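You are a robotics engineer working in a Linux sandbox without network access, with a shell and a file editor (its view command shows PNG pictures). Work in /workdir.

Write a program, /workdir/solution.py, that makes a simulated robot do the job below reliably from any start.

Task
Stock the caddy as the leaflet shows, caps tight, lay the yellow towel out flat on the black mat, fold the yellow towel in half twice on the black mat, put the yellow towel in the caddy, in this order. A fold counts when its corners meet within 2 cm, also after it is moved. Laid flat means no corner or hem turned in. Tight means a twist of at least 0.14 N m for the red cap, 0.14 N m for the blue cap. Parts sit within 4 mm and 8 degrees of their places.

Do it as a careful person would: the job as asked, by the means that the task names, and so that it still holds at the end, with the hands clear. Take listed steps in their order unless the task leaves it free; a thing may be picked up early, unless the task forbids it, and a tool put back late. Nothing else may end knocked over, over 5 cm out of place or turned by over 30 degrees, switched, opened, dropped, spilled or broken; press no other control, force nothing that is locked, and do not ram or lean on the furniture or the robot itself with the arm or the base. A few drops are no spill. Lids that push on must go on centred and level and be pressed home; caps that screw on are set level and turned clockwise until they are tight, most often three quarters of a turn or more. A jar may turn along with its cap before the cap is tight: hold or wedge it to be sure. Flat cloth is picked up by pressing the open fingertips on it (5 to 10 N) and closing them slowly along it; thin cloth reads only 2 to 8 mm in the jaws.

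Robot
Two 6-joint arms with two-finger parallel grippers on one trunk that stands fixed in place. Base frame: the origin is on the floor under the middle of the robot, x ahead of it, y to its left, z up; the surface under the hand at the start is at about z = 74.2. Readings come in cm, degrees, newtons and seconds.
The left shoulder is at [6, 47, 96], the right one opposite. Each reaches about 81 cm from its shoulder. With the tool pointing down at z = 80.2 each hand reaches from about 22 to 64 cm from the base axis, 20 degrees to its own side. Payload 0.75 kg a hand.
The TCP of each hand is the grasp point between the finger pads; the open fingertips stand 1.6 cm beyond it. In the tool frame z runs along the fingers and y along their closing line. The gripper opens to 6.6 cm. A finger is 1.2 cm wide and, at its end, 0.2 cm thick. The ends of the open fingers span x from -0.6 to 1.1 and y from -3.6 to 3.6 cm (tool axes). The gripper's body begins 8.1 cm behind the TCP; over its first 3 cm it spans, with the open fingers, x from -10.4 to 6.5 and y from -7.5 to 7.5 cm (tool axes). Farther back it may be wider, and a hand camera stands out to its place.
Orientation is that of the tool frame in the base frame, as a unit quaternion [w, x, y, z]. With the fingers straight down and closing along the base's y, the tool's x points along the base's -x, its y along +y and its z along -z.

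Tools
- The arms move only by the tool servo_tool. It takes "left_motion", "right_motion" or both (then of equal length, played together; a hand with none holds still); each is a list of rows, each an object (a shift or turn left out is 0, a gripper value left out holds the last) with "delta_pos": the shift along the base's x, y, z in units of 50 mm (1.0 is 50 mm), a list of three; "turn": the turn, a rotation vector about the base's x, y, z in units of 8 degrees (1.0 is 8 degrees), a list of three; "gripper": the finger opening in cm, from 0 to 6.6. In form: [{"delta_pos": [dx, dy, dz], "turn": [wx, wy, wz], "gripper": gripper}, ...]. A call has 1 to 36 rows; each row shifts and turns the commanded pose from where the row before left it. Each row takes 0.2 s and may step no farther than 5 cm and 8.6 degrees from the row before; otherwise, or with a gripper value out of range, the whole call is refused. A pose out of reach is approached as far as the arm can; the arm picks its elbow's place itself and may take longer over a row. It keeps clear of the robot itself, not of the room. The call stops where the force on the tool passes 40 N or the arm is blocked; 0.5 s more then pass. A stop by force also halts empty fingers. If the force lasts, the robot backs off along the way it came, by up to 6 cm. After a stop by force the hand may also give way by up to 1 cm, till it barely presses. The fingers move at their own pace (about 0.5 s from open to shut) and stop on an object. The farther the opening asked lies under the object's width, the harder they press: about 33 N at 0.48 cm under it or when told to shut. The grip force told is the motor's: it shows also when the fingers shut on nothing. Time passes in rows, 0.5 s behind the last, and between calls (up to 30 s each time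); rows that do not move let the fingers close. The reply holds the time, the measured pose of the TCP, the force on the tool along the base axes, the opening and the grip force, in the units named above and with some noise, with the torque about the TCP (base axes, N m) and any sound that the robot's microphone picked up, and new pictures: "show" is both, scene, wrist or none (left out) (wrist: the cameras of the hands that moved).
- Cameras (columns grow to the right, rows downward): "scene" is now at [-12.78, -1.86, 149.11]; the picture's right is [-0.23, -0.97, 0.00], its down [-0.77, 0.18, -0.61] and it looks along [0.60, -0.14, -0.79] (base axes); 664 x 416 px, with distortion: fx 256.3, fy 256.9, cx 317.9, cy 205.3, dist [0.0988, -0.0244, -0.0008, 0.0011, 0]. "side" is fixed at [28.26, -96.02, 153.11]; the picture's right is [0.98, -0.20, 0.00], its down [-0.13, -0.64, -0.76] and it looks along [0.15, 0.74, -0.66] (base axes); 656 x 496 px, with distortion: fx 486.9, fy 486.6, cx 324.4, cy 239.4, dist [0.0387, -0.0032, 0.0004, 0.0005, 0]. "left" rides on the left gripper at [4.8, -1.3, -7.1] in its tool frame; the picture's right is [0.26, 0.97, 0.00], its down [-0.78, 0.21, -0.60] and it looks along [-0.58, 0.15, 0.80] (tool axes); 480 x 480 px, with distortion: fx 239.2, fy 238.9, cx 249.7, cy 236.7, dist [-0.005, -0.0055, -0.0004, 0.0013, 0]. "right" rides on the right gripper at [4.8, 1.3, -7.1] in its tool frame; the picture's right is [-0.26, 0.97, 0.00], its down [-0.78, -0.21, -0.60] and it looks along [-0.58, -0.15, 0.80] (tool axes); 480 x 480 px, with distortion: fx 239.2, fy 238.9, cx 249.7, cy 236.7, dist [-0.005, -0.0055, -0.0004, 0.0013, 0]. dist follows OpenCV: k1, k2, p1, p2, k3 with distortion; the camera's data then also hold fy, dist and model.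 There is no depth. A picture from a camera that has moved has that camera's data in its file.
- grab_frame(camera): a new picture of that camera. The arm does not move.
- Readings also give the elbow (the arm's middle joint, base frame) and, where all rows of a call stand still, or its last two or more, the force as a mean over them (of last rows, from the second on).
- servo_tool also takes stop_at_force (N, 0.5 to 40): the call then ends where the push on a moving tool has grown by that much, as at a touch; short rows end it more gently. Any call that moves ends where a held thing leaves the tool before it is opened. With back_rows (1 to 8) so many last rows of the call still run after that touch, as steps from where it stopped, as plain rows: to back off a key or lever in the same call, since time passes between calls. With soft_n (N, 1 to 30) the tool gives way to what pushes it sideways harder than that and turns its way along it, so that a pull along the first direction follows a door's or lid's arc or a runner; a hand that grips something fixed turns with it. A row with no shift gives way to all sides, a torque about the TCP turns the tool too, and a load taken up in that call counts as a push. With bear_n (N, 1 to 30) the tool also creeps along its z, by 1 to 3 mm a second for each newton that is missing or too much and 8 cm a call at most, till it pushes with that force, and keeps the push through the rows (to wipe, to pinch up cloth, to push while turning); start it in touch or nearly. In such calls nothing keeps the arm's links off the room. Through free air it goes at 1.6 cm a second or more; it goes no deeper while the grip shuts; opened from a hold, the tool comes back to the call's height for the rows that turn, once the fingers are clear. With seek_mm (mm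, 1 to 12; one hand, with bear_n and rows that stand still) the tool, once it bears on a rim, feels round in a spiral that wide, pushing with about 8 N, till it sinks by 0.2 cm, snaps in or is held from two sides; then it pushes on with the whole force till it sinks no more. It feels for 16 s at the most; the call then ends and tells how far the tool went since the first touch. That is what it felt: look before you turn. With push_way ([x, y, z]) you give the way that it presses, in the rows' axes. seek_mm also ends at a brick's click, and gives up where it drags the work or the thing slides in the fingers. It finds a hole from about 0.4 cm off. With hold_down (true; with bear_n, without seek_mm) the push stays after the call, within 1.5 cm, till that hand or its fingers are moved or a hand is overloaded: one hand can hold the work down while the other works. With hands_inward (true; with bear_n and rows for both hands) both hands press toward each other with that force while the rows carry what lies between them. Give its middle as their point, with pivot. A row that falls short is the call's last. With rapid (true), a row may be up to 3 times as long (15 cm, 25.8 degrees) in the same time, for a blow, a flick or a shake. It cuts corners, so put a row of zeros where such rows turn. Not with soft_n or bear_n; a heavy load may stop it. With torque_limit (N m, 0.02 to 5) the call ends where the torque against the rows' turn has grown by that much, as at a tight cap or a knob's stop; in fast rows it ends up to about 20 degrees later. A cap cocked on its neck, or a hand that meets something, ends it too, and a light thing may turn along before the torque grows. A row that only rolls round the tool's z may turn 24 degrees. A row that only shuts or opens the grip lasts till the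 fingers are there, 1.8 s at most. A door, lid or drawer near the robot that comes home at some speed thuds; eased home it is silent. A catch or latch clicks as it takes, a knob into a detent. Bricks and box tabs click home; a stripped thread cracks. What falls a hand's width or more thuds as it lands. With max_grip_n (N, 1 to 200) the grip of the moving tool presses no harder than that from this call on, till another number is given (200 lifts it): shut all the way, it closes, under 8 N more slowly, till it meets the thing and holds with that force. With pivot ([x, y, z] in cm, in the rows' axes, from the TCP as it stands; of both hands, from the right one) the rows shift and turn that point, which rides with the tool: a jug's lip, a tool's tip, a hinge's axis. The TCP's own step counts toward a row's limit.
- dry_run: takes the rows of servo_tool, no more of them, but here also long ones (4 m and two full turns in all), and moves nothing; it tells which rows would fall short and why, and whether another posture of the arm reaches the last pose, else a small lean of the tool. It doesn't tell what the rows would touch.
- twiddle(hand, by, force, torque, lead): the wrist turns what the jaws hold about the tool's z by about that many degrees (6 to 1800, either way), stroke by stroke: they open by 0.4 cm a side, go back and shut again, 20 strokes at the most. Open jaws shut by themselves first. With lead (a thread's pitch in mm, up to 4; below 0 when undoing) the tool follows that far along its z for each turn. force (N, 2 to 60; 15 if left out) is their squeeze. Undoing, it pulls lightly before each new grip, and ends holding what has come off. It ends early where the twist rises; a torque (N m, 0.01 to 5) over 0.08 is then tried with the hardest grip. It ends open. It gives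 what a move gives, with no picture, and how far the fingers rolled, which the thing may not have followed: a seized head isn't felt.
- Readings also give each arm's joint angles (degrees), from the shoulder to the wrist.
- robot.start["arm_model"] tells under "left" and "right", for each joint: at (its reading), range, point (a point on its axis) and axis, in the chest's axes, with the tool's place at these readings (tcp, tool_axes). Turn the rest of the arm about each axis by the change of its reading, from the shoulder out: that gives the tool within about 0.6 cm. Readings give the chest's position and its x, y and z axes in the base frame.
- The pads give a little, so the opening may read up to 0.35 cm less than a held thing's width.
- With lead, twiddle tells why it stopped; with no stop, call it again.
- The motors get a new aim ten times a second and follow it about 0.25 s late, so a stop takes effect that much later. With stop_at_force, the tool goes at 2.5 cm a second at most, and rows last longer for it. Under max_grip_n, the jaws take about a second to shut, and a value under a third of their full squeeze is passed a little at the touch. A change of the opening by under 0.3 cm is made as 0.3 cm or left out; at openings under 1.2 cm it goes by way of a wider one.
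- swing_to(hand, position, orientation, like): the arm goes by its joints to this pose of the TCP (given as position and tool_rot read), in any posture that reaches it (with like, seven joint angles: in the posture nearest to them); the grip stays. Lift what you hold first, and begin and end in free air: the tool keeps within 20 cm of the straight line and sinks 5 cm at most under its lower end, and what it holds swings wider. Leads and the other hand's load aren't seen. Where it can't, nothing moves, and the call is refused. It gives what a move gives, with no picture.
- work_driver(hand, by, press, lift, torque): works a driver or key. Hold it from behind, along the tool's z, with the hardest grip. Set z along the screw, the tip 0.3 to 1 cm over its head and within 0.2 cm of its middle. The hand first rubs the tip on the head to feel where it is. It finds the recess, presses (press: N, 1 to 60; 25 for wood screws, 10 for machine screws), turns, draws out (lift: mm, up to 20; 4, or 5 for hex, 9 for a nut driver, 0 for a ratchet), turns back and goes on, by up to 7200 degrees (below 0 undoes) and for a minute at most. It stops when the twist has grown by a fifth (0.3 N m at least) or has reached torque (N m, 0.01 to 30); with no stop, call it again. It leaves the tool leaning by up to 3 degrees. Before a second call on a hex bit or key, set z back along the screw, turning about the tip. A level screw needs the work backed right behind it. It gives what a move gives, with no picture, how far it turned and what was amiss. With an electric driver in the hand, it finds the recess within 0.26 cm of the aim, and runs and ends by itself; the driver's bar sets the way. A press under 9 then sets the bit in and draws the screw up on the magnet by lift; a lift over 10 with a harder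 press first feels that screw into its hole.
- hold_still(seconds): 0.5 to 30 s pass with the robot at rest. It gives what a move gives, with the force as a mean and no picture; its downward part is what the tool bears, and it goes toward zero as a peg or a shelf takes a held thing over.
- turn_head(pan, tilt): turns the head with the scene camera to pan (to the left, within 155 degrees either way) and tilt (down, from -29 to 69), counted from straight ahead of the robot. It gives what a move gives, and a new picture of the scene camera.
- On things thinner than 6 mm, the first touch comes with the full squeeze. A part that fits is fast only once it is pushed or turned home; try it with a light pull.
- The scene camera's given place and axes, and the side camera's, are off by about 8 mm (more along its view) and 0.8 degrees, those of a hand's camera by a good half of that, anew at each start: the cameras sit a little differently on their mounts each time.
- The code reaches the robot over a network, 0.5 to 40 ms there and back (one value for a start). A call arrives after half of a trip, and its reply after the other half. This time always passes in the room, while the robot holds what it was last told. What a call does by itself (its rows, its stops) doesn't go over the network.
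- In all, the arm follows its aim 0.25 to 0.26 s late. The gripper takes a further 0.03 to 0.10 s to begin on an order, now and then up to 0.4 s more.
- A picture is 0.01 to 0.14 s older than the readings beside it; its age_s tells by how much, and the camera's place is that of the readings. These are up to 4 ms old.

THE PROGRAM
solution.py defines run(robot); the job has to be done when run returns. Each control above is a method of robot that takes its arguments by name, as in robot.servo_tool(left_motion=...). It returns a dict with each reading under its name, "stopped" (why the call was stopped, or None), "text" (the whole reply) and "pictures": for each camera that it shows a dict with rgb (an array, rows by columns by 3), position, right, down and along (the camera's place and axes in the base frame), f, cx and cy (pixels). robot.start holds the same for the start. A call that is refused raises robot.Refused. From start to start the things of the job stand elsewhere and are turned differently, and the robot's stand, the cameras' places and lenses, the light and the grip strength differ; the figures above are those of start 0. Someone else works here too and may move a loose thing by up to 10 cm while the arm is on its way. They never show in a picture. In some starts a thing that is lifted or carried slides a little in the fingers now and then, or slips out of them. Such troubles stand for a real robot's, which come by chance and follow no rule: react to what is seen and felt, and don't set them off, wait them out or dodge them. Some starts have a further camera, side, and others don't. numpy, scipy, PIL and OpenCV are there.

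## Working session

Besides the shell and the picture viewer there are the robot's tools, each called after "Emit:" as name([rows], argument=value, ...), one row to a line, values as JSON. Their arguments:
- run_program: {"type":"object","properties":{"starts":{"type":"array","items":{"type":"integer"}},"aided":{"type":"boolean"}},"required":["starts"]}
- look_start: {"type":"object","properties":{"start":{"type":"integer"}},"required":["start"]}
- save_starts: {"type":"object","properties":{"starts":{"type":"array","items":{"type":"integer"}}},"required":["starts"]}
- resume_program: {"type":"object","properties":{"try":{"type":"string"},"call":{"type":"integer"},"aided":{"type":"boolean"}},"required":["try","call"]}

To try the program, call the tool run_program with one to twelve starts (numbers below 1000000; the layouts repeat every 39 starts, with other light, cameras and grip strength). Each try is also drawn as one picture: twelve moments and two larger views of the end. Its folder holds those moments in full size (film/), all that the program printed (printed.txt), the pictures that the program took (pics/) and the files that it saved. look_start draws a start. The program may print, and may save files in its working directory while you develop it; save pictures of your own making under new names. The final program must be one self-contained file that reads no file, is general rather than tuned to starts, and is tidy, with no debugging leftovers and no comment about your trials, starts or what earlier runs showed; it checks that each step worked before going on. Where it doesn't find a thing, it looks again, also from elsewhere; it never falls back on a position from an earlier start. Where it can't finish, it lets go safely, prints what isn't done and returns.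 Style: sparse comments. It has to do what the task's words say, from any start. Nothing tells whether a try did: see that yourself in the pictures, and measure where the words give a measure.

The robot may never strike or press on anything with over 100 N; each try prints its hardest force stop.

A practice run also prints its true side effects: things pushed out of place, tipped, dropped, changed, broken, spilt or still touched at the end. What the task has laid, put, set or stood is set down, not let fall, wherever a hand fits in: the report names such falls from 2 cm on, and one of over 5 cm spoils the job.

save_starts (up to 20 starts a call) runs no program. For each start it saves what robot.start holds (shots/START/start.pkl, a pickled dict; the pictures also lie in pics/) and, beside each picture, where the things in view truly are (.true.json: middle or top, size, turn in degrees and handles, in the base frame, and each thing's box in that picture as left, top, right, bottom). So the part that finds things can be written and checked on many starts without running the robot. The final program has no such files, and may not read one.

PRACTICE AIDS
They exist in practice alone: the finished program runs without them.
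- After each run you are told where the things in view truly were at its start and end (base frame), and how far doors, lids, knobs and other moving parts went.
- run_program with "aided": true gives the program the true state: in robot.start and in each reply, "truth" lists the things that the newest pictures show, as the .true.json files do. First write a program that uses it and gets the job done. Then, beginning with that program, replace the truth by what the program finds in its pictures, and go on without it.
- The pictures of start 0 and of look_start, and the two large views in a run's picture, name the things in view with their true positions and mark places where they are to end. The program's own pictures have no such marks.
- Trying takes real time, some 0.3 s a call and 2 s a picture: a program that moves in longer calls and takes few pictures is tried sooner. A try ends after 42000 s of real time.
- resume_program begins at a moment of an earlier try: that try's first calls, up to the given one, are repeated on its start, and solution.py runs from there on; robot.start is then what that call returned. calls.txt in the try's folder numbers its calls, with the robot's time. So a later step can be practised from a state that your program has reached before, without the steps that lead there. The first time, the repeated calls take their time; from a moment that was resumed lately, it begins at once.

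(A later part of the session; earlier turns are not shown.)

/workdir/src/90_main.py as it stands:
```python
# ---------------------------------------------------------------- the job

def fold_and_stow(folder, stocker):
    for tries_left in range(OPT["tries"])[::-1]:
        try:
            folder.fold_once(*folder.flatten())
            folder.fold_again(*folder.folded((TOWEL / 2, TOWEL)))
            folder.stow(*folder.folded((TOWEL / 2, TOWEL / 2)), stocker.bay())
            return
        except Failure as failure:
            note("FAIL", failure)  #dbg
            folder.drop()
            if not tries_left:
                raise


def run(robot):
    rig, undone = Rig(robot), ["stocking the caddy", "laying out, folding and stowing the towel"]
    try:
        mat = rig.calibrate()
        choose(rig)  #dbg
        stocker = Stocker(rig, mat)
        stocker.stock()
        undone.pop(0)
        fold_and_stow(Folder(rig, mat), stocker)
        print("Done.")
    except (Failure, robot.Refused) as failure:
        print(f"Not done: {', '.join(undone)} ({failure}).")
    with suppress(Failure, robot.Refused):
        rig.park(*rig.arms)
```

```bash
cd /workdir && cat src/40_parts.py
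```

```text
# ---------------------------------------------------------------- bottles and caps

GRIP = {"bottle": vec(0.15, 0, 0), "cap": vec(0.0, 0, 0)}
GRIP_HEIGHT = {"bottle": 6.0, "cap": 1.9}
CARRY_HEIGHT, TWIST_HEIGHT = 93.0, 2.35
TIGHT, SEATED = 0.22, 4.1


class Stocker:
    def __init__(self, rig, mat):
        self.rig, self.mat = rig, mat
        self.parts = [Part(colour, kind) for kind in ("bottle", "cap") for colour in COLOURS]
        self.wells = rig.search(spot_wells, "caddy")
        self.mouths, self.cloth, self.load = {}, np.zeros((0, 2)), None

    def survey(self):
        self.rig.park(*self.rig.arms)
        view = self.rig.overview()
        for part in self.parts:
            if not part.done:
                part.place = part.spot(view)
                note("survey", part.name, part.place is None or part.place - foot_of(part), part.score)  #dbg
        self.cloth = WORKTOP.xy[WORKTOP.lay(view, view.share["yellow"], TABLE + 1) > 0.5]

    def clearance(self, point, part):
        gaps = [span(point, other.place) - other.radius for other in self.parts
                if other is not part and other.place is not None]
        return min(gaps + [np.linalg.norm(self.cloth - point[:2], axis=1).min(initial=20) + 1])

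    def grasp_axes(self, arm, part):
        options = []
        for turn in range(-90, 91, 15):
            pose = arm.facing(part.place + GRIP_HEIGHT[part.kind] * UP, 0, turn)
            room = min(self.clearance(pose.at(vec(0, y, 0)), part) for y in (-4.5, 4.5))
            options.append((abs(turn) * (0.01 + abs(pose.R[2, 1])) - min(room, 2.5), pose.R))
        return min(options, key=lambda option: option[0])[1]

    def find_in_hand(self, arm, part, held):
        """The part's pose in the tool frame, and the picture, with the hand and the part hidden."""
        if not part.fills(arm):
            raise Failure(f"the {part.name} is not in the fingers")
        view, spread = self.rig.look(arm, hide_fingers=False), (0.4, 0.15, 0.4, 1, 4)
        guess = arm.pose.carry(held)
        foot, quality = fit_part(view, part, guess, spread, 0.15)
        q0 = quality  #dbg
        if quality < 0.8:
            pivot = GRIP_HEIGHT[part.kind] * UP
            for drop, tilt in ((0, 0), (0.6, 0), (1.2, 0), (0.3, 12), (0.3, -12)):
                slid = guess.carry(placing(pivot, pivot - drop * UP, rot(0, tilt, 0)))
                other, better = fit_part(view, part, slid, spread, 0.5)
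                if better > quality + 0.1:
                    foot, quality = other, better
        note("hand", arm.name, part.name, arm.width, arm.pose.relative(foot).p, rotvec(foot.R.T @ upright(foot.p, bearing(foot.R[:, 0])).R)[:2], q0, quality, "err", foot.p - foot_of(part))  #dbg
        view.hide_fingers(arm.pose, arm.width)
        view.hide(foot.at(np.vstack([circle(part.radius, z) for z in (0, min(part.height, SHOULDER_HEIGHT))])), 3)
        self.load = arm, part, arm.pose.relative(foot)
        return self.load[2], view

    def pick(self, arm, part):
        rig = self.rig
        for _ in range(4):
            R, expected = self.grasp_axes(arm, part), part.place
            above = placing(vec(-2.5, 0, 0), expected + (part.height + 6) * UP, R)
            rig.travel({arm: above if arm.reaches(above) else arm.facing(above.p)}, CARRY_HEIGHT, grip=WIDE_OPEN)
            view = rig.look(arm)
            part.place = part.spot(view, Chart(expected - 13, expected + 13, 0.25))
            if part.place is None:
                raise Failure(f"the {part.name} is not where it was")
            foot, quality = fit_part(view, part, upright(part.place))
            note("above", arm.name, part.name, "coarse", part.place - foot.p, part.score, "err", foot.p - foot_of(part), quality)  #dbg
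            if span(foot.p, expected) > 2.5:
                continue
            rig.descend({arm: placing(GRIP[part.kind], foot.p, R)}, part.height + 2.8)
            foot, quality = fit_part(rig.look(arm), part, upright(foot.p, bearing(R[:, 0])), reach=0.5)
            note("hover", foot.p - foot_of(part), quality)  #dbg
            if quality > 0.55:
                break
        else:
            raise Failure(f"the {part.name} won't stay put")
        grasp = placing(GRIP[part.kind], foot.p + GRIP_HEIGHT[part.kind] * UP, R)
        rig.descend({arm: grasp}, 1.0, 0.0)
        note("grasp", arm.pose.to(grasp))  #dbg
        rig.settle({arm: grasp}, 0.2)
        rig.jaws([arm], 0, max_grip_n=25)
        held = arm.pose.relative(foot)
        held = Pose(held.p * vec(1, 0, 1), held.R)
        rig.move({arm: [grasp.raised(3)]}, step=1.5)
        return self.find_in_hand(arm, part, held)[0]

    def holding(self, arm, held, foot, yaw):
        """The hand's pose that stands the held part upright with its foot at `foot`."""
        R = Rotation.align_vectors([UP], [arm.pose.R @ held.R[:, 2]])[0].as_matrix() @ arm.pose.R
        return placing(held.p, foot, rot(0, 0, yaw - bearing(R[:, 1]) + 90) @ R)

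    def let_go(self, arm, part, rise):
        self.load = None
        self.rig.jaws([arm], 2 * part.radius + 0.6, WIDE_OPEN)
        self.rig.move({arm: [arm.pose.raised(rise)]}, step=2.5)

    def put_down(self, arm, part, held):
        """Stands the held part on a free spot that both hands reach."""
        rig = self.rig
        spots = [vec(x, y, TABLE) for x in range(27, 40) for y in range(-12, 7)]

        def cost(spot):
            margins = vec(*MAT_SIZE) / 2 - abs(self.mat.local(spot)[:2])
            return (max(span(spot, one.shoulder) for one in rig.arms) + 5 * max(7.5 - self.clearance(spot, part), 0)
                    + 50 * (abs(margins[1]) < 3.2 or margins[0] < 4.5))

        spot = min(spots, key=cost)
        if abs(self.mat.local(spot)[1]) < MAT_SIZE[1] / 2:
            spot = at_height(spot, MAT_TOP)
        rig.travel({arm: self.holding(arm, held, spot + 3 * UP, arm.outward(spot))}, CARRY_HEIGHT)
        held = self.find_in_hand(arm, part, held)[0]
        rig.descend({arm: self.holding(arm, held, spot, arm.outward(spot))}, 1.0, -0.1)
        part.place = at_height(arm.pose.carry(held).p, TABLE)
        note("put", arm.pose.carry(held).p - spot)  #dbg
        self.let_go(arm, part, part.height)
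        rig.park(arm)

    def fetch(self, part):
        left, right = self.rig.arms
        if part.place is None:
            part.place = self.rig.search(part.spot, part.name)
        if not right.reaches(Pose(part.place + 9 * UP, tool(right.outward(part.place)))):
            self.put_down(left, part, self.pick(left, part))
        return self.pick(right, part)

    def seat_bottle(self, part, held):
        rig, arm, well = self.rig, self.rig.right, self.wells[part.colour]
        yaw = arm.outward(well)
        rig.travel({arm: self.holding(arm, held, well + 6 * UP, yaw)}, CARRY_HEIGHT)
        held, view = self.find_in_hand(arm, part, held)
        well, quality = fit_well(view, part.colour, well, (20, 12, 7, 4, 2.5))
        note("well", well - well_of(part), quality)  #dbg
        if quality < 0.5:
            raise Failure("the caddy is not where it was")
        rig.descend({arm: self.holding(arm, held, well, yaw)}, 3.8, 2.2)
        held, view = self.find_in_hand(arm, part, held)
        well, quality = fit_well(view, part.colour, well, (6, 4, 2.5))
        note("well", well - well_of(part), quality, "off", arm.pose.carry(held).p - well, "true", foot_of(part) - well_of(part))  #dbg
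        goal = {arm: self.holding(arm, held, well, yaw)}
        rig.descend(goal, 1.1, 0.3, -0.6)
        note("down", arm.pose.carry(held).p - well)  #dbg
        for seek in (4, 7):
            if well[2] - arm.pose.carry(held).p[2] < 0.35:
                rig.press([arm], 8, 12, seek_mm=seek)
                note("seek", seek, arm.pose.carry(held).p - well)  #dbg
        if well[2] - arm.pose.carry(held).p[2] < 0.35:
            raise Failure(f"the {part.name} doesn't enter its well")
        rig.command({arm: [arm.aim.raised(CADDY_FLOOR - 0.3 - arm.pose.carry(held).p[2])]}, step=0.8)
        foot = arm.pose.carry(self.find_in_hand(arm, part, held)[0]).p
        note("home", foot - well, LOG[-2]["reply"]["right_ft_force"])  #dbg
        if well[2] - foot[2] < 2.4:
            raise Failure(f"the {part.name} doesn't go down its well")
        self.let_go(arm, part, 7)
        foot, quality = fit_part(rig.look(arm), part, upright(foot))
        note("seated", foot.p - well, quality, "true", foot_of(part) - well_of(part), truth(part.colour + " sample bottle", "tilt"))  #dbg
        if quality < 0.4 or span(foot.p, well) > 0.8:
            raise Failure(f"the {part.name} doesn't stand in its well")
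        self.wells[part.colour], self.mouths[part.colour] = well, foot.at(BOTTLE_HEIGHT * UP)

    def screw_cap(self, part, held):
        rig, arm, mouth = self.rig, self.rig.right, self.mouths[part.colour]
        bottle, yaw = Part(part.colour, "bottle"), arm.outward(mouth)
        rig.travel({arm: self.holding(arm, held, mouth + 8 * UP + 2.2 * heading(yaw), yaw)}, CARRY_HEIGHT)
        held, view = self.find_in_hand(arm, part, held)
        foot, quality = fit_part(view, bottle, upright(mouth - BOTTLE_HEIGHT * UP))
        note("mouth", foot.at(BOTTLE_HEIGHT * UP) - mouth, quality)  #dbg
        mouth = foot.at(BOTTLE_HEIGHT * UP)
        goal = {arm: self.holding(arm, held, mouth, yaw)}
        for rise in (2.6, 1.4, 0.4, -0.6):
            rig.descend(goal, rise)
            note("down", rise, arm.pose.carry(held).p - mouth)  #dbg
        rig.press([arm], 6, 4)
        held = self.find_in_hand(arm, part, held)[0]
        note("on", arm.pose.carry(held).p - mouth, "true", foot_of(part) - foot_of(bottle), yaws(part))  #dbg
        if arm.pose.carry(held).p[2] > mouth[2] - 0.15:
            rig.press([arm], 6, 12, seek_mm=3)
            note("seek", arm.pose.carry(held).p - mouth)  #dbg
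        if span(arm.pose.carry(held).p, mouth) > 0.7:
            raise Failure(f"the {part.name} doesn't sit on its bottle")
        self.load, part.done = None, True
        foot = self.tighten(arm, part, held)
        self.let_go(arm, part, 7)
        view = rig.look(arm)
        foot, quality = fit_part(view, part, upright(foot), (0.3, 0.3, 0.3, 3, 3), 0.5)
        well = fit_well(view, part.colour, self.wells[part.colour])[0]
        note("capped", foot.p - well, foot.R[:2, 2], quality, "true", foot_of(part) - foot_of(bottle), foot_of(bottle) - well_of(part), yaws(part))  #dbg
        if quality < 0.4 or span(foot.p, well) > 1.0:
            raise Failure(f"the {part.name} doesn't sit on its bottle")

    def twist(self, arm, held, angle, force):
        """Turns the held cap clockwise about its axis while bearing on it; gives the torque."""
        cap, lag = arm.pose.carry(held), arm.joints(arm.aim) - arm.joints(arm.pose)
        path = [arm.forward(arm.joints(Pose(cap.p, cap.R @ rot(0, 0, -turn)).carry(cap.relative(arm.pose))) + lag)
                for turn in [0, *np.linspace(0, angle, math.ceil(angle / 8) + 1)]]
        reply = self.rig.command({arm: path}, bear_n=force, push_way=DOWN, hold_down=True)
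        note("twist", angle, force, reply[arm.name + "_torque"][2], vec(*reply[arm.name + "_torque"][:2]), *np.round(reply[arm.name + "_ft_force"]).astype(int), arm.width, (reply["stopped"] or "")[:50], yaws(Part("red" if arm.pose.p[1] > np.mean([w[1] for w in self.wells.values()]) else "blue", "cap")))  #dbg
        return 0 if reply["stopped"] else reply[arm.name + "_torque"][2]

    def regrip(self, arm, part, held, roll):
        """Takes the cap anew with the wrist at `roll`, and so high that the fingertips stay off the bottle's shoulder."""
        rig, guess, back = self.rig, arm.pose.carry(held).p, arm.joints(arm.aim)[5] - roll
        rig.jaws([arm], 6.0)
        rig.command({arm: [Pose(arm.aim.p + UP, arm.aim.R @ rot(0, 0, -back * k)) for k in (0.5, 1, 1)]}, rapid=True)
        yaw = bearing(arm.pose.R[:, 1]) - 90
        foot, quality = fit_part(rig.look(arm, False), part, upright(guess, yaw), (0.3, 0.3, 0.3, 1, 1), 0.5)
        foot = foot.p if quality > 0.5 else guess
        goal = {arm: Pose(foot + TWIST_HEIGHT * UP, tool(yaw))}
        rig.descend(goal, 0.0)
        rig.settle(goal, 0.15)
        rig.jaws([arm], 0)
        note("regrip", foot - guess, quality, foot[2] - self.wells[part.colour][2], arm.pose.local(foot), "true", foot_of(part) - foot_of(Part(part.colour, "bottle")), yaws(part))  #dbg
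        if not part.fills(arm):
            raise Failure(f"the {part.name} is not in the fingers")
        return Pose(vec(0, 0, arm.pose.local(foot)[2]), tool(0))

    def tighten(self, arm, part, held):
        """Runs the cap down its two turns. Bearing on it then wedges the bottle in its well, so that it takes the twist."""
        self.rig.jaws([arm], 0, max_grip_n=200)
        self.twist(arm, held, 150, 6)
        for _ in range(2):
            held = self.regrip(arm, part, held, -160)
            self.twist(arm, held, 304, 6)
        for force in (14, 16, 18, 20, 22, 24, 24):
            held = self.regrip(arm, part, held, -60)
            foot = arm.pose.carry(held).p
            torque = min(self.twist(arm, held, 40, force) for _ in range(2))
            note("tight", torque, foot[2] - self.wells[part.colour][2], arm.pose.at(TIP)[2] - foot[2])  #dbg
            if torque > TIGHT and foot[2] < self.wells[part.colour][2] + SEATED and arm.pose.at(TIP)[2] > foot[2] + 0.2:
                return foot
        raise Failure(f"the {part.name} doesn't get tight")

    def recover(self):
        if self.load and self.load[1].fills(self.load[0]):
            self.put_down(*self.load)
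        self.load = None
        self.rig.jaws(self.rig.arms, WIDE_OPEN)
        self.survey()
        self.follow(spot_wells(self.rig.overview()))

    def follow(self, wells):
        """Takes over the places of the wells, if the caddy has been moved."""
        if wells and max(span(wells[colour], self.wells[colour]) for colour in COLOURS) > 3.5:
            self.wells = wells

    def bay(self):
        self.follow(spot_caps(self.rig.overview()))
        red, blue = (self.wells[colour] for colour in COLOURS)
        return upright(at_height((red + blue) / 2, CADDY_FLOOR), bearing(red - blue) - 90).carry(upright(vec(-RINGS_TO_BAY, 0, 0)))

    def stock(self):
        self.survey()
        for part in self.parts:
            for tries_left in (3, 2, 1, 0):
                try:
                    (self.screw_cap if part.kind == "cap" else self.seat_bottle)(part, self.fetch(part))
                    break
                except Failure as failure:
                    note("FAIL", failure)  #dbg
                    self.recover()
                    if part.done or not tries_left:
                        raise
            part.place, part.done = self.wells[part.colour], True
            self.rig.park(self.rig.right)
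```

```bash
cd /workdir && cat dev/ed.py; cat dev/build.sh; grep -h "stretch" runs/036_start14/notes.txt | head -40; sed -n 1,60p dev/mock.py
```

```text
def sub(f,a,b,new):
    s=open(f).read(); i=s.index(a); j=s.index(b,i) if b else len(s); open(f,'w').write(s[:i]+new+s[j:])
def rep(f,a,b):
    s=open(f).read(); assert a in s,a; open(f,'w').write(s.replace(a,b))
B,V,G,P,C,M=['/workdir/src/'+n+'.py' for n in('10_base','20_vision','30_rig','40_parts','50_cloth','90_main')]
#!/bin/bash
# dev/build.sh [main file] -> dev build;  dev/build.sh final -> clean build
cd /workdir
if [ "$1" = final ]; then cat src/[1-9]*.py | grep -v '#dbg' > solution.py
else cat src/[1-8]*.py ${1:-src/90_main.py} dev/foot.py > solution.py; fi
python3 -c "import ast;ast.parse(open('solution.py').read())" && wc -l solution.py
246 stretch 28.69 0.47
247 stretch 30.22 0.54
248 stretch 31.79 0.56
249 stretch 33.41 0.54
250 stretch 34.80 0.74
251 stretch 36.05 1.08
252 stretch 37.22 1.51
253 stretch 38.22 2.09
254 stretch 39.06 2.83
277 stretch 28.36 0.83
278 stretch 29.74 1.06
279 stretch 31.00 1.40
280 stretch 31.92 2.08
281 stretch 33.14 2.46
309 stretch 28.63 0.49
310 stretch 29.91 0.79
311 stretch 30.12 2.14
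import sys
exec(open('/workdir/dev/lib.py').read())
from scipy.spatial.transform import Rotation as Ro
S0=shot(0)
def _hand():
    P=[[x,y,z] for x in np.linspace(-10.4,7,18) for y in np.linspace(-7.5,7.5,16) for z in(-8.1,-9.5,-11.1,-13) if x in(-10.4,7) or abs(y)==7.5 or z==-8.1]
    P+=[[5*np.cos(a),5*np.sin(a),z] for a in np.linspace(0,6.2,20) for z in np.arange(-24,-12,2.)]
    P+=[[x,y,z] for z in np.arange(-8,1.7,1.) for x in(-1,1) for y in(-3.5,0,3.5)]
    return np.array(P)
HANDP=_hand()
from scipy.spatial import cKDTree
def gap(a,b):
    return 99 if norm(a.p-b.p)>35 else cKDTree(a.at(HANDP)).query(b.at(HANDP))[0].min()
class Mock:
    Refused=RuntimeError
    def __init__(self,mat,seed,S=32.,N=15):
        self.rng=rng=np.random.default_rng(seed); self.mat=mat; self.N=N; self.clock=0.; self.film=[]; self.gap=(99,)
        g=np.mgrid[0:N,0:N].reshape(2,-1).T*S/(N-1); self.uv=g; idx=np.arange(N*N).reshape(N,N)
        E=[(idx[:-1],idx[1:],1),(idx[:,:-1],idx[:,1:],1),(idx[:-1,:-1],idx[1:,1:],.7),(idx[1:,:-1],idx[:-1,1:],.7),(idx[:-2],idx[2:],.08),(idx[:,:-2],idx[:,2:],.08)]
        self.a=np.concatenate([e[0].ravel() for e in E]); self.b=np.concatenate([e[1].ravel() for e in E]); self.k=np.concatenate([np.full(e[0].size,e[2]) for e in E])
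        self.l=np.linalg.norm(g[self.a]-g[self.b],axis=1)
        self.quads=np.stack([idx[:-1,:-1],idx[1:,:-1],idx[1:,1:],idx[:-1,1:]],-1).reshape(-1,4); self.cs=[idx[0,0],idx[-1,0],idx[-1,-1],idx[0,-1]]
        u,v=(g[:,0]+g[:,1]-S)/2**.5,(g[:,0]-g[:,1])/2**.5
        self.x=np.column_stack([56+v*.3+np.sin(u/3+rng.random()*6),25+u*.6,77+2*np.sin(v*.9)+rng.random(N*N)*.3]); self.v=0*self.x
        self.arms={'left':Arm('left',1),'right':Arm('right',-1)}; self.pose={n:a.parked for n,a in self.arms.items()}; self.w={n:6.6 for n in self.arms}; self.att={n:None for n in self.arms}
        self.mount={n:rawpose_rel(n) for n in self.arms}
        for _ in range(40): self.step()
        self.start=self.reply()
    def step(self,dt=.025):
        x0=self.x.copy(); self.v[:,2]-=981*dt*.6; self.v*=.9; x=self.x+self.v*dt; n=len(x); push=np.zeros(n)
        for it in range(14):
            d=x[self.b]-x[self.a]; L=np.linalg.norm(d,axis=1)+1e-9; c=d*((L-self.l)/L*self.k*.27)[:,None]
            for j in range(3): x[:,j]+=np.bincount(self.a,c[:,j],n)-np.bincount(self.b,c[:,j],n)
            for nme,at in self.att.items():
                if at is not None:
                    tip=self.pose[nme].at(TIP); r=x-tip; L=np.linalg.norm(r,axis=1)+1e-9; x=tip+r*np.minimum(1,at[1]/L)[:,None]
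            pen=np.maximum(74.35-x[:,2],0); x[:,2]+=pen; t=x[:,:2]-x0[:,:2]; L=np.linalg.norm(t,axis=1)+1e-9; push+=pen*.8; use=np.minimum(L,push); push-=use; x[:,:2]-=t*(use/L)[:,None]
        self.v=(x-x0)/dt; self.x=x; self.clock+=dt
    def reply(self,pics={}):
        r={'stopped':None,'text':'','clock':self.clock,'pictures':pics,'truth':[{'name':'yellow towel','own_corners':self.x[self.cs].round(1).tolist(),'top_z':round(self.x[:,2].max(),1)}]}
        for n,p in self.pose.items():
            q=Ro.from_matrix(p.R).as_quat(); r[n+'_position']=p.p.tolist(); r[n+'_tool_rot']=[q[3],*q[:3]]; r[n+'_grip_width']=self.w[n] if self.att[n] is None else .25; r[n+'_finger_force']=0; r[n+'_ft_force']=r[n+'_torque']=[0,0,0]
        if all(a is not None for a in self.att.values()) and self.pose['left'].p[2]>100:
            D=np.linalg.norm(self.uv[self.att['left'][0]].mean(0)-self.uv[self.att['right'][0]].mean(0)); d=self.pose['left'].at(TIP)-self.pose['right'].at(TIP); e=max(norm(d)-D,0)*.35*unit(d)
            r['left_position']=(self.pose['left'].p-e).tolist(); r['right_position']=(self.pose['right'].p+e).tolist()
        return r
    def servo_tool(self,left_motion=None,right_motion=None,**o):
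        M={n:m for n,m in(('left',left_motion),('right',right_motion)) if m}
        assert len({len(m) for m in M.values()})==1 and len(next(iter(M.values())))<=36
        for k in range(len(next(iter(M.values())))):
            for s in range(8):
                for n,m in M.items():
                    d,t=np.array(m[k].get('delta_pos',[0,0,0]))*5,np.array(m[k].get('turn',[0,0,0]))*8; assert norm(d)<=5*(3 if o.get('rapid') else 1) and norm(t)<=8.6*(3 if o.get('rapid') else 1)
                    self.pose[n]=self.pose[n].nudged(np.r_[d,t]/8)
                if any(a is not None for a in self.att.values()) or abs(self.v).max()>3: self.step()
                else: self.clock+=.025
            for n,m in M.items():
                q=self.arms[n].joints(self.pose[n])
                if not(-97<q[1]<72 and 20<q[2]<170 and abs(q[4])<124 and abs(q[5])<172) or norm(self.arms[n].forward(q).p-self.pose[n].p)>.1: print('!! limit',n,q,self.pose[n].p)
                w=m[k].get('gripper')
```

```bash
cd /workdir && cat src/20_vision.py
```

```text
# ---------------------------------------------------------------- pictures

def colour_cast(rgb):
    """The camera's tint, taken from the dark grey things in a picture."""
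    pixels = cv2.blur(rgb, (3, 3)).reshape(-1, 3)[::5].astype(np.float32)
    tint = np.log(pixels + 4)
    tint -= tint.mean(1, keepdims=True)
    tint = tint[(pixels.mean(1) > 20) & (pixels.mean(1) < 100)]
    cast = np.zeros(3, np.float32)
    for tolerance in (0.2, 0.1, 0.06):
        cast = np.median(tint[abs(tint - cast).max(1) < tolerance], 0)
    return cast


class View:
    """A picture, the pose of its camera, and maps of how much each pixel is of each colour."""

    def __init__(self, picture, pose, cast):
        self.pose = pose
        self.K = np.array([[picture["f"], 0, picture["cx"]],
                           [0, picture.get("fy", picture["f"]), picture["cy"]], [0, 0, 1.0]])
        self.dist = np.array(picture.get("dist", [0.0] * 5), float)
        rgb = cv2.GaussianBlur(picture["rgb"].astype(np.float32), (0, 0), 0.7)
        self.rgb = rgb = (rgb + 4) / np.exp(cast)
        self.clear = np.ones(rgb.shape[:2], np.float32)
        r, g, b = rgb[..., 0], rgb[..., 1], rgb[..., 2]
        warm, cool, light = np.log(r / g), np.log(b / g), rgb.mean(2)
        self.share = {
            "green": ramp(np.minimum(-0.55 * warm, -cool), 0.04, 0.11),
            "yellow": ramp(-cool, 0.3, 0.55) * ramp(warm, -0.2, -0.05) * ramp(warm, 0.65, 0.45),
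            "red": ramp(warm, 0.2, 0.45) * ramp(cool, -0.55, -0.35),
            "blue": ramp(cool, 0.12, 0.28),
        }
        plain = 1 - np.minimum(sum(self.share.values()), 1)
        self.share["white"] = plain * ramp(light, 105, 140)
        self.share["dark"] = plain - self.share["white"]
        self.field = {"light": light, "white": rgb.min(2), "red": r - (g + b) / 2, "blue": b - (r + g) / 2,
                      "yellow": (r + g) / 2 - b, "not green": (r + b) / 2 - g, "shade": -light}

    def project(self, points, pose=None):
        c = (pose or self.pose).local(np.atleast_2d(points))
        depth = np.maximum(c[..., 2], 1e-3)
        x, y = c[..., 0] / depth, c[..., 1] / depth
        k1, k2, p1, p2, k3 = self.dist
        r2 = np.minimum(x * x + y * y, 3.0)
        scale = 1 + r2 * (k1 + r2 * (k2 + r2 * k3))
        u = x * scale + 2 * p1 * x * y + p2 * (r2 + 2 * x * x)
        v = y * scale + p1 * (r2 + 2 * y * y) + 2 * p2 * x * y
        return np.stack([u * self.K[0, 0] + self.K[0, 2], v * self.K[1, 1] + self.K[1, 2]], -1)

    def rays(self, pixels):
        flat = cv2.undistortPointsIter(np.asarray(pixels, float).reshape(-1, 1, 2), self.K, self.dist,
                                       None, None, (3, 30, 1e-8)).reshape(-1, 2)
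        return np.column_stack([flat, np.ones(len(flat))]) @ self.pose.R.T

    def on_plane(self, pixels, z):
        rays = self.rays(pixels)
        return self.pose.p + rays * ((z - self.pose.p[2]) / rays[:, 2])[:, None]

    def hide(self, points, margin):
        mask = np.zeros(self.clear.shape, np.uint8)
        pixels = np.clip(self.project(points), -4000, 4000).astype(np.int32)
        cv2.fillConvexPoly(mask, cv2.convexHull(pixels), 1)
        self.clear[cv2.dilate(mask, np.ones((2 * margin + 1,) * 2)) > 0] = 0

    def hide_fingers(self, hand, width):
        back = FINGER[[1, 2]] + 2.75 * (FINGER[[0, 3]] - FINGER[[1, 2]])
        for side in (1, -1):
            self.hide(hand.at((np.vstack([FINGER, back]) + vec(0, width / 2, 0)) * vec(1, side, 1)), 4)


class Chart:
    """A grid on the table, onto which pictures are laid as if seen from above."""

    def __init__(self, low, high, cell):
        self.low, self.cell = vec(*low[:2]), cell
        axes = [np.arange(low[i], high[i], cell) for i in (0, 1)]
        self.xy = np.stack(np.meshgrid(*axes, indexing="ij"), -1)

    def lay(self, view, image, z):
        points = np.dstack([self.xy, np.full(self.xy.shape[:2], z)])
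        pixels = np.clip(view.project(points), -9, 9999).astype(np.float32)
        return cv2.remap((image * view.clear).astype(np.float32), pixels, None, cv2.INTER_LINEAR)

    def mean(self, image, outer, inner=-1.0):
        reach = int(outer / self.cell) + 1
        radius = np.hypot(*np.mgrid[-reach:reach + 1, -reach:reach + 1]) * self.cell
        kernel = ((radius <= outer) & (radius > inner)).astype(np.float32)
        return cv2.filter2D(image, -1, kernel / kernel.sum(), borderType=cv2.BORDER_CONSTANT)

    def peak(self, score):
        index = np.unravel_index(score.argmax(), score.shape)
        return self.xy[index], float(score[index])

    def distance(self, point):
        return np.linalg.norm(self.xy - point[:2], axis=2)


WORKTOP = Chart((14, -88), (72, 58), 0.4)


# ---------------------------------------------------------------- fitting outlines to edges

def outline(view, field, points, pose=None):
    """An edge with `field` high on its left, as (view, field, pixels, outward normals)."""
    pixels = view.project(points, pose)
    along = np.gradient(pixels, axis=0)
    along /= np.linalg.norm(along, axis=1, keepdims=True) + 1e-9
    return view, field, pixels, np.column_stack([-along[:, 1], along[:, 0]])


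def silhouette(view, field, points, count=60):
    pixels, normals = view.project(points), circle(1, count=count)[:, :2]
    return view, field, pixels[(pixels @ normals.T).argmax(0)], normals


def edge_hits(view, field, pixels, normals, reach):
    steps = np.arange(-reach, reach + 0.01, 0.5)
    probes = pixels[:, None] + normals[:, None] * steps[None, :, None]
    where = [probes[..., 1], probes[..., 0]]
    fall = -np.gradient(map_coordinates(view.field[field], where, order=1, mode="nearest"), axis=1)
    clear = map_coordinates(view.clear, where, order=0) > 0
    fall[~clear] = 0
    rows, best = np.arange(len(pixels)), np.clip(fall.argmax(1), 1, len(steps) - 2)
    before, top, after = (fall[rows, best + k] for k in (-1, 0, 1))
    offset = steps[best] + 0.5 * np.clip(0.5 * (before - after) / (before - 2 * top + after - 1e-9), -1, 1)
    return pixels + normals * offset[:, None], top > 1.2, clear[:, len(steps) // 2]


def fit_edges(model, spread, reaches):
    """Finds the parameters, near zero, at which model(parameters) lies on the pictures' edges.

    Also returns the share of the visible outline that found its edge."""
    spread = np.array(spread, float)
    x = np.zeros(len(spread))
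    for reach in reaches:
        edges = model(x)
        normals = np.vstack([edge[3] for edge in edges])
        hits, found, visible = map(np.concatenate, zip(*(edge_hits(*edge, reach) for edge in edges)))
        scale = max(reach / 6, 0.4)

        def misses(trial):
            return ((np.vstack([edge[2] for edge in model(trial)]) - hits) * normals).sum(1)[found]

        for _ in range(4):
            miss = misses(x)
            slopes = np.column_stack([misses(x + step) - miss for step in np.diag(spread * 0.01)]) / 0.01
            weighted = slopes.T / (scale ** 2 + miss ** 2) * 0.2
            x = x - spread * np.linalg.solve(weighted @ slopes + np.eye(len(x)), weighted @ miss + x / spread)
    return x, float((abs(misses(x)) < 1.3).sum() / max(visible.sum(), 20))


def fit_mount(view, width):
    """Where a hand's camera truly sits, from the fingers in its picture (view in the tool frame)."""
    def model(shift):
        camera, edges = view.pose.shifted(start + shift), []
        for side in (1, -1):
            corners = ((FINGER + vec(0, width / 2, 0)) * vec(1, side, 1))[::side]
            for a, b, count in zip(corners, corners[1:], (14, 5, 14)):
                edges.append(outline(view, "shade", line(a, b, count, 1.1 / count), camera))
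        return edges

    light = np.log(cv2.GaussianBlur(view.field["light"], (0, 0), 1.3) + 10)
    slope = np.dstack([cv2.Sobel(light, cv2.CV_32F, 1, 0), cv2.Sobel(light, cv2.CV_32F, 0, 1)])
    shifts = np.mgrid[-36:37:2, -36:37:2].reshape(2, -1).T
    start, options = np.zeros(3), []
    for depth in np.arange(-1.8, 1.81, 0.2):
        edges = model(view.pose.R[:, 2] * depth)
        pixels, normals = (np.vstack([edge[k] for edge in edges]) for k in (2, 3))
        q = np.clip(np.round(pixels + shifts[:, None]).astype(int), 0, vec(*light.shape[::-1]).astype(int) - 1)
        score = np.clip((slope[q[..., 1], q[..., 0]] * normals).sum(2), -0.6, 0.6).sum(1)
        across = -shifts[score.argmax()] / view.K[0, 0] * (9.3 - depth)
        options.append((score.max(), view.pose.R @ vec(*across, depth)))
    start = max(options, key=lambda option: option[0])[1]
    return view.pose.shifted(start + fit_edges(model, [0.5] * 3, (7, 5, 3, 2.5))[0])


# ---------------------------------------------------------------- finding the rigid things

def spot_mat(view):
    chart = Chart((10, -75), (100, 40), 0.5)
    green, dark = (chart.lay(view, view.share[k], MAT_TOP) for k in ("green", "dark"))
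    rows, columns = (int(side / chart.cell) for side in MAT_SIZE)

    def box(image, grow):
        size = (columns + grow, rows + grow)
        return cv2.boxFilter(image, -1, size, normalize=False, borderType=cv2.BORDER_CONSTANT)

    rim = 8 * (rows + columns)
    place, score = chart.peak((box(green, 8) - box(green, 0)) / rim + (box(dark - green, 0) - box(dark - green, -8)) / rim)
    return upright(at_height(place, MAT_TOP)) if score > 0.6 else None


def mat_edges(view, mat, camera):
    corners = mat.at(np.array([[-1, -1, 0], [1, -1, 0], [1, 1, 0], [-1, 1, 0]]) * vec(*MAT_SIZE, 0) / 2)
    return [outline(view, "not green", line(corners[k - 1], corners[k], 40), camera) for k in range(4)]


def spot_wells(view, chart=WORKTOP):
    scores = {}
    for colour in COLOURS:
        paint = chart.lay(view, view.share[colour], CADDY_TOP)
        scores[colour] = chart.mean(paint, RING_OUTER, RING_INNER) - chart.mean(paint, 1.8) - chart.mean(paint, 4.8, 3.9)
    pairs = []
    for first, second in (COLOURS, COLOURS[::-1]):
        one, score = chart.peak(scores[first])
        other, more = chart.peak(scores[second] * (abs(chart.distance(one) - RING_SPACING) < 1.2))
        pairs.append((min(score, more), {first: at_height(one, CADDY_TOP), second: at_height(other, CADDY_TOP)}))
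    score, wells = max(pairs, key=lambda pair: pair[0])
    return wells if score > 0.2 else None


def spot_caps(view, chart=WORKTOP):
    """Where the wells are, told by the caps on their bottles."""
    paints = {colour: chart.lay(view, view.share[colour], CADDY_FLOOR + BOTTLE_HEIGHT) for colour in COLOURS}
    peaks = {colour: chart.peak(chart.mean(paint, 1.9) - chart.mean(paint, 4.0, 3.1)) for colour, paint in paints.items()}
    wells = {colour: at_height(place, CADDY_TOP) for colour, (place, score) in peaks.items() if score > 0.7}
    return wells if len(wells) == 2 and abs(span(*wells.values()) - RING_SPACING) < 1.5 else None


def fit_well(view, colour, guess, reaches=(12, 7, 4, 2.5)):
    def model(shift):
        return [outline(view, colour, guess + shift + circle(RING_OUTER)),
                outline(view, colour, guess + shift + circle(RING_INNER)[::-1])]

    shift, quality = fit_edges(model, (0.8, 0.8, 0.3), reaches)
    return guess + shift, quality


def cap_scores(view, chart, colour):
    paint = chart.lay(view, view.share[colour], TABLE + 0.6 * CAP_HEIGHT)
    white = chart.lay(view, view.share["white"], TABLE + 0.6 * CAP_HEIGHT)
    return chart.mean(paint, 1.9) - chart.mean(paint, 4.0, 3.1) - 0.7 * chart.mean(white, 3.0)


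def bottle_scores(view, chart, colour):
    white, paint = view.share["white"], view.share[colour]
    other = view.share[COLOURS[1 - COLOURS.index(colour)]]
    shoulder = chart.lay(view, white, TABLE + SHOULDER_HEIGHT + 0.5)
    top = chart.mean(shoulder, 2.2, 1.2) - chart.mean(shoulder, 4.6, 3.4)
    body = chart.mean(chart.lay(view, white + paint, TABLE + 2.0), 2.2)
    label = chart.mean(chart.lay(view, paint - other, TABLE + 2.5), 2.8)
    return np.minimum(top + 0.15, body) * ramp(label, -0.03, 0.05)


def part_edges(view, part, foot, facing=None):
    """`facing` is the bearing, in the part's own frame, of the side on which its label shows."""
    if part.kind == "cap":
        points = np.vstack([circle(CAP_RADIUS, z, 120) for z in (0, CAP_HEIGHT)])
        return [silhouette(view, part.colour, foot.at(points))]
    profile = ((BOTTLE_RADIUS, 0.2), (BOTTLE_RADIUS, SHOULDER_HEIGHT), (NECK_RADIUS, BOTTLE_HEIGHT))
    edges = [silhouette(view, "white", foot.at(np.vstack([circle(r, z, 120) for r, z in profile]))),
             outline(view, "shade", foot.at(circle(MOUTH_RADIUS, BOTTLE_HEIGHT)))]
    if facing is not None:
        band = [BOTTLE_RADIUS * heading(facing + a) + LABEL_HEIGHT * UP for a in np.linspace(40, -40, 24)]
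        edges.append(outline(view, part.colour, foot.at(band)))
    return edges


def fit_part(view, part, guess, spread=(0.8, 0.8, 0.3, 0.05, 0.05), reach=0.8):
    """The pose of a part's foot, from its outline. `spread`: shifts and tilts along the guess's axes."""
    pivot = min(part.height, SHOULDER_HEIGHT) * UP
    camera = guess.local(view.pose.p)
    facing = bearing(camera) if span(camera, pivot) > 3.8 else None

    def foot(x):
        return guess.carry(placing(pivot, pivot + x[:3], rot(x[3], x[4], 0)))

    reaches = [max(view.K[0, 0] / norm(camera - pivot) * reach * k, 2.5) for k in (1, 0.6, 0.35, 0.18, 0.08)]
    x, quality = fit_edges(lambda x: part_edges(view, part, foot(x), facing), spread, reaches)
    return foot(x), quality


class Part:
    def __init__(self, colour, kind):
        self.colour, self.kind, self.name = colour, kind, f"{colour} {kind}"
        self.radius, self.height = (CAP_RADIUS, CAP_HEIGHT) if kind == "cap" else (BOTTLE_RADIUS, BOTTLE_HEIGHT)
        self.place = None
        self.done = False

    def fills(self, arm):
        return abs(arm.width + 0.15 - 2 * self.radius) < 0.55

    def spot(self, view, chart=WORKTOP):
        place, score = chart.peak((cap_scores if self.kind == "cap" else bottle_scores)(view, chart, self.colour))
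        self.score = score  #dbg
        return at_height(place, TABLE) if score > 0.5 else None
```

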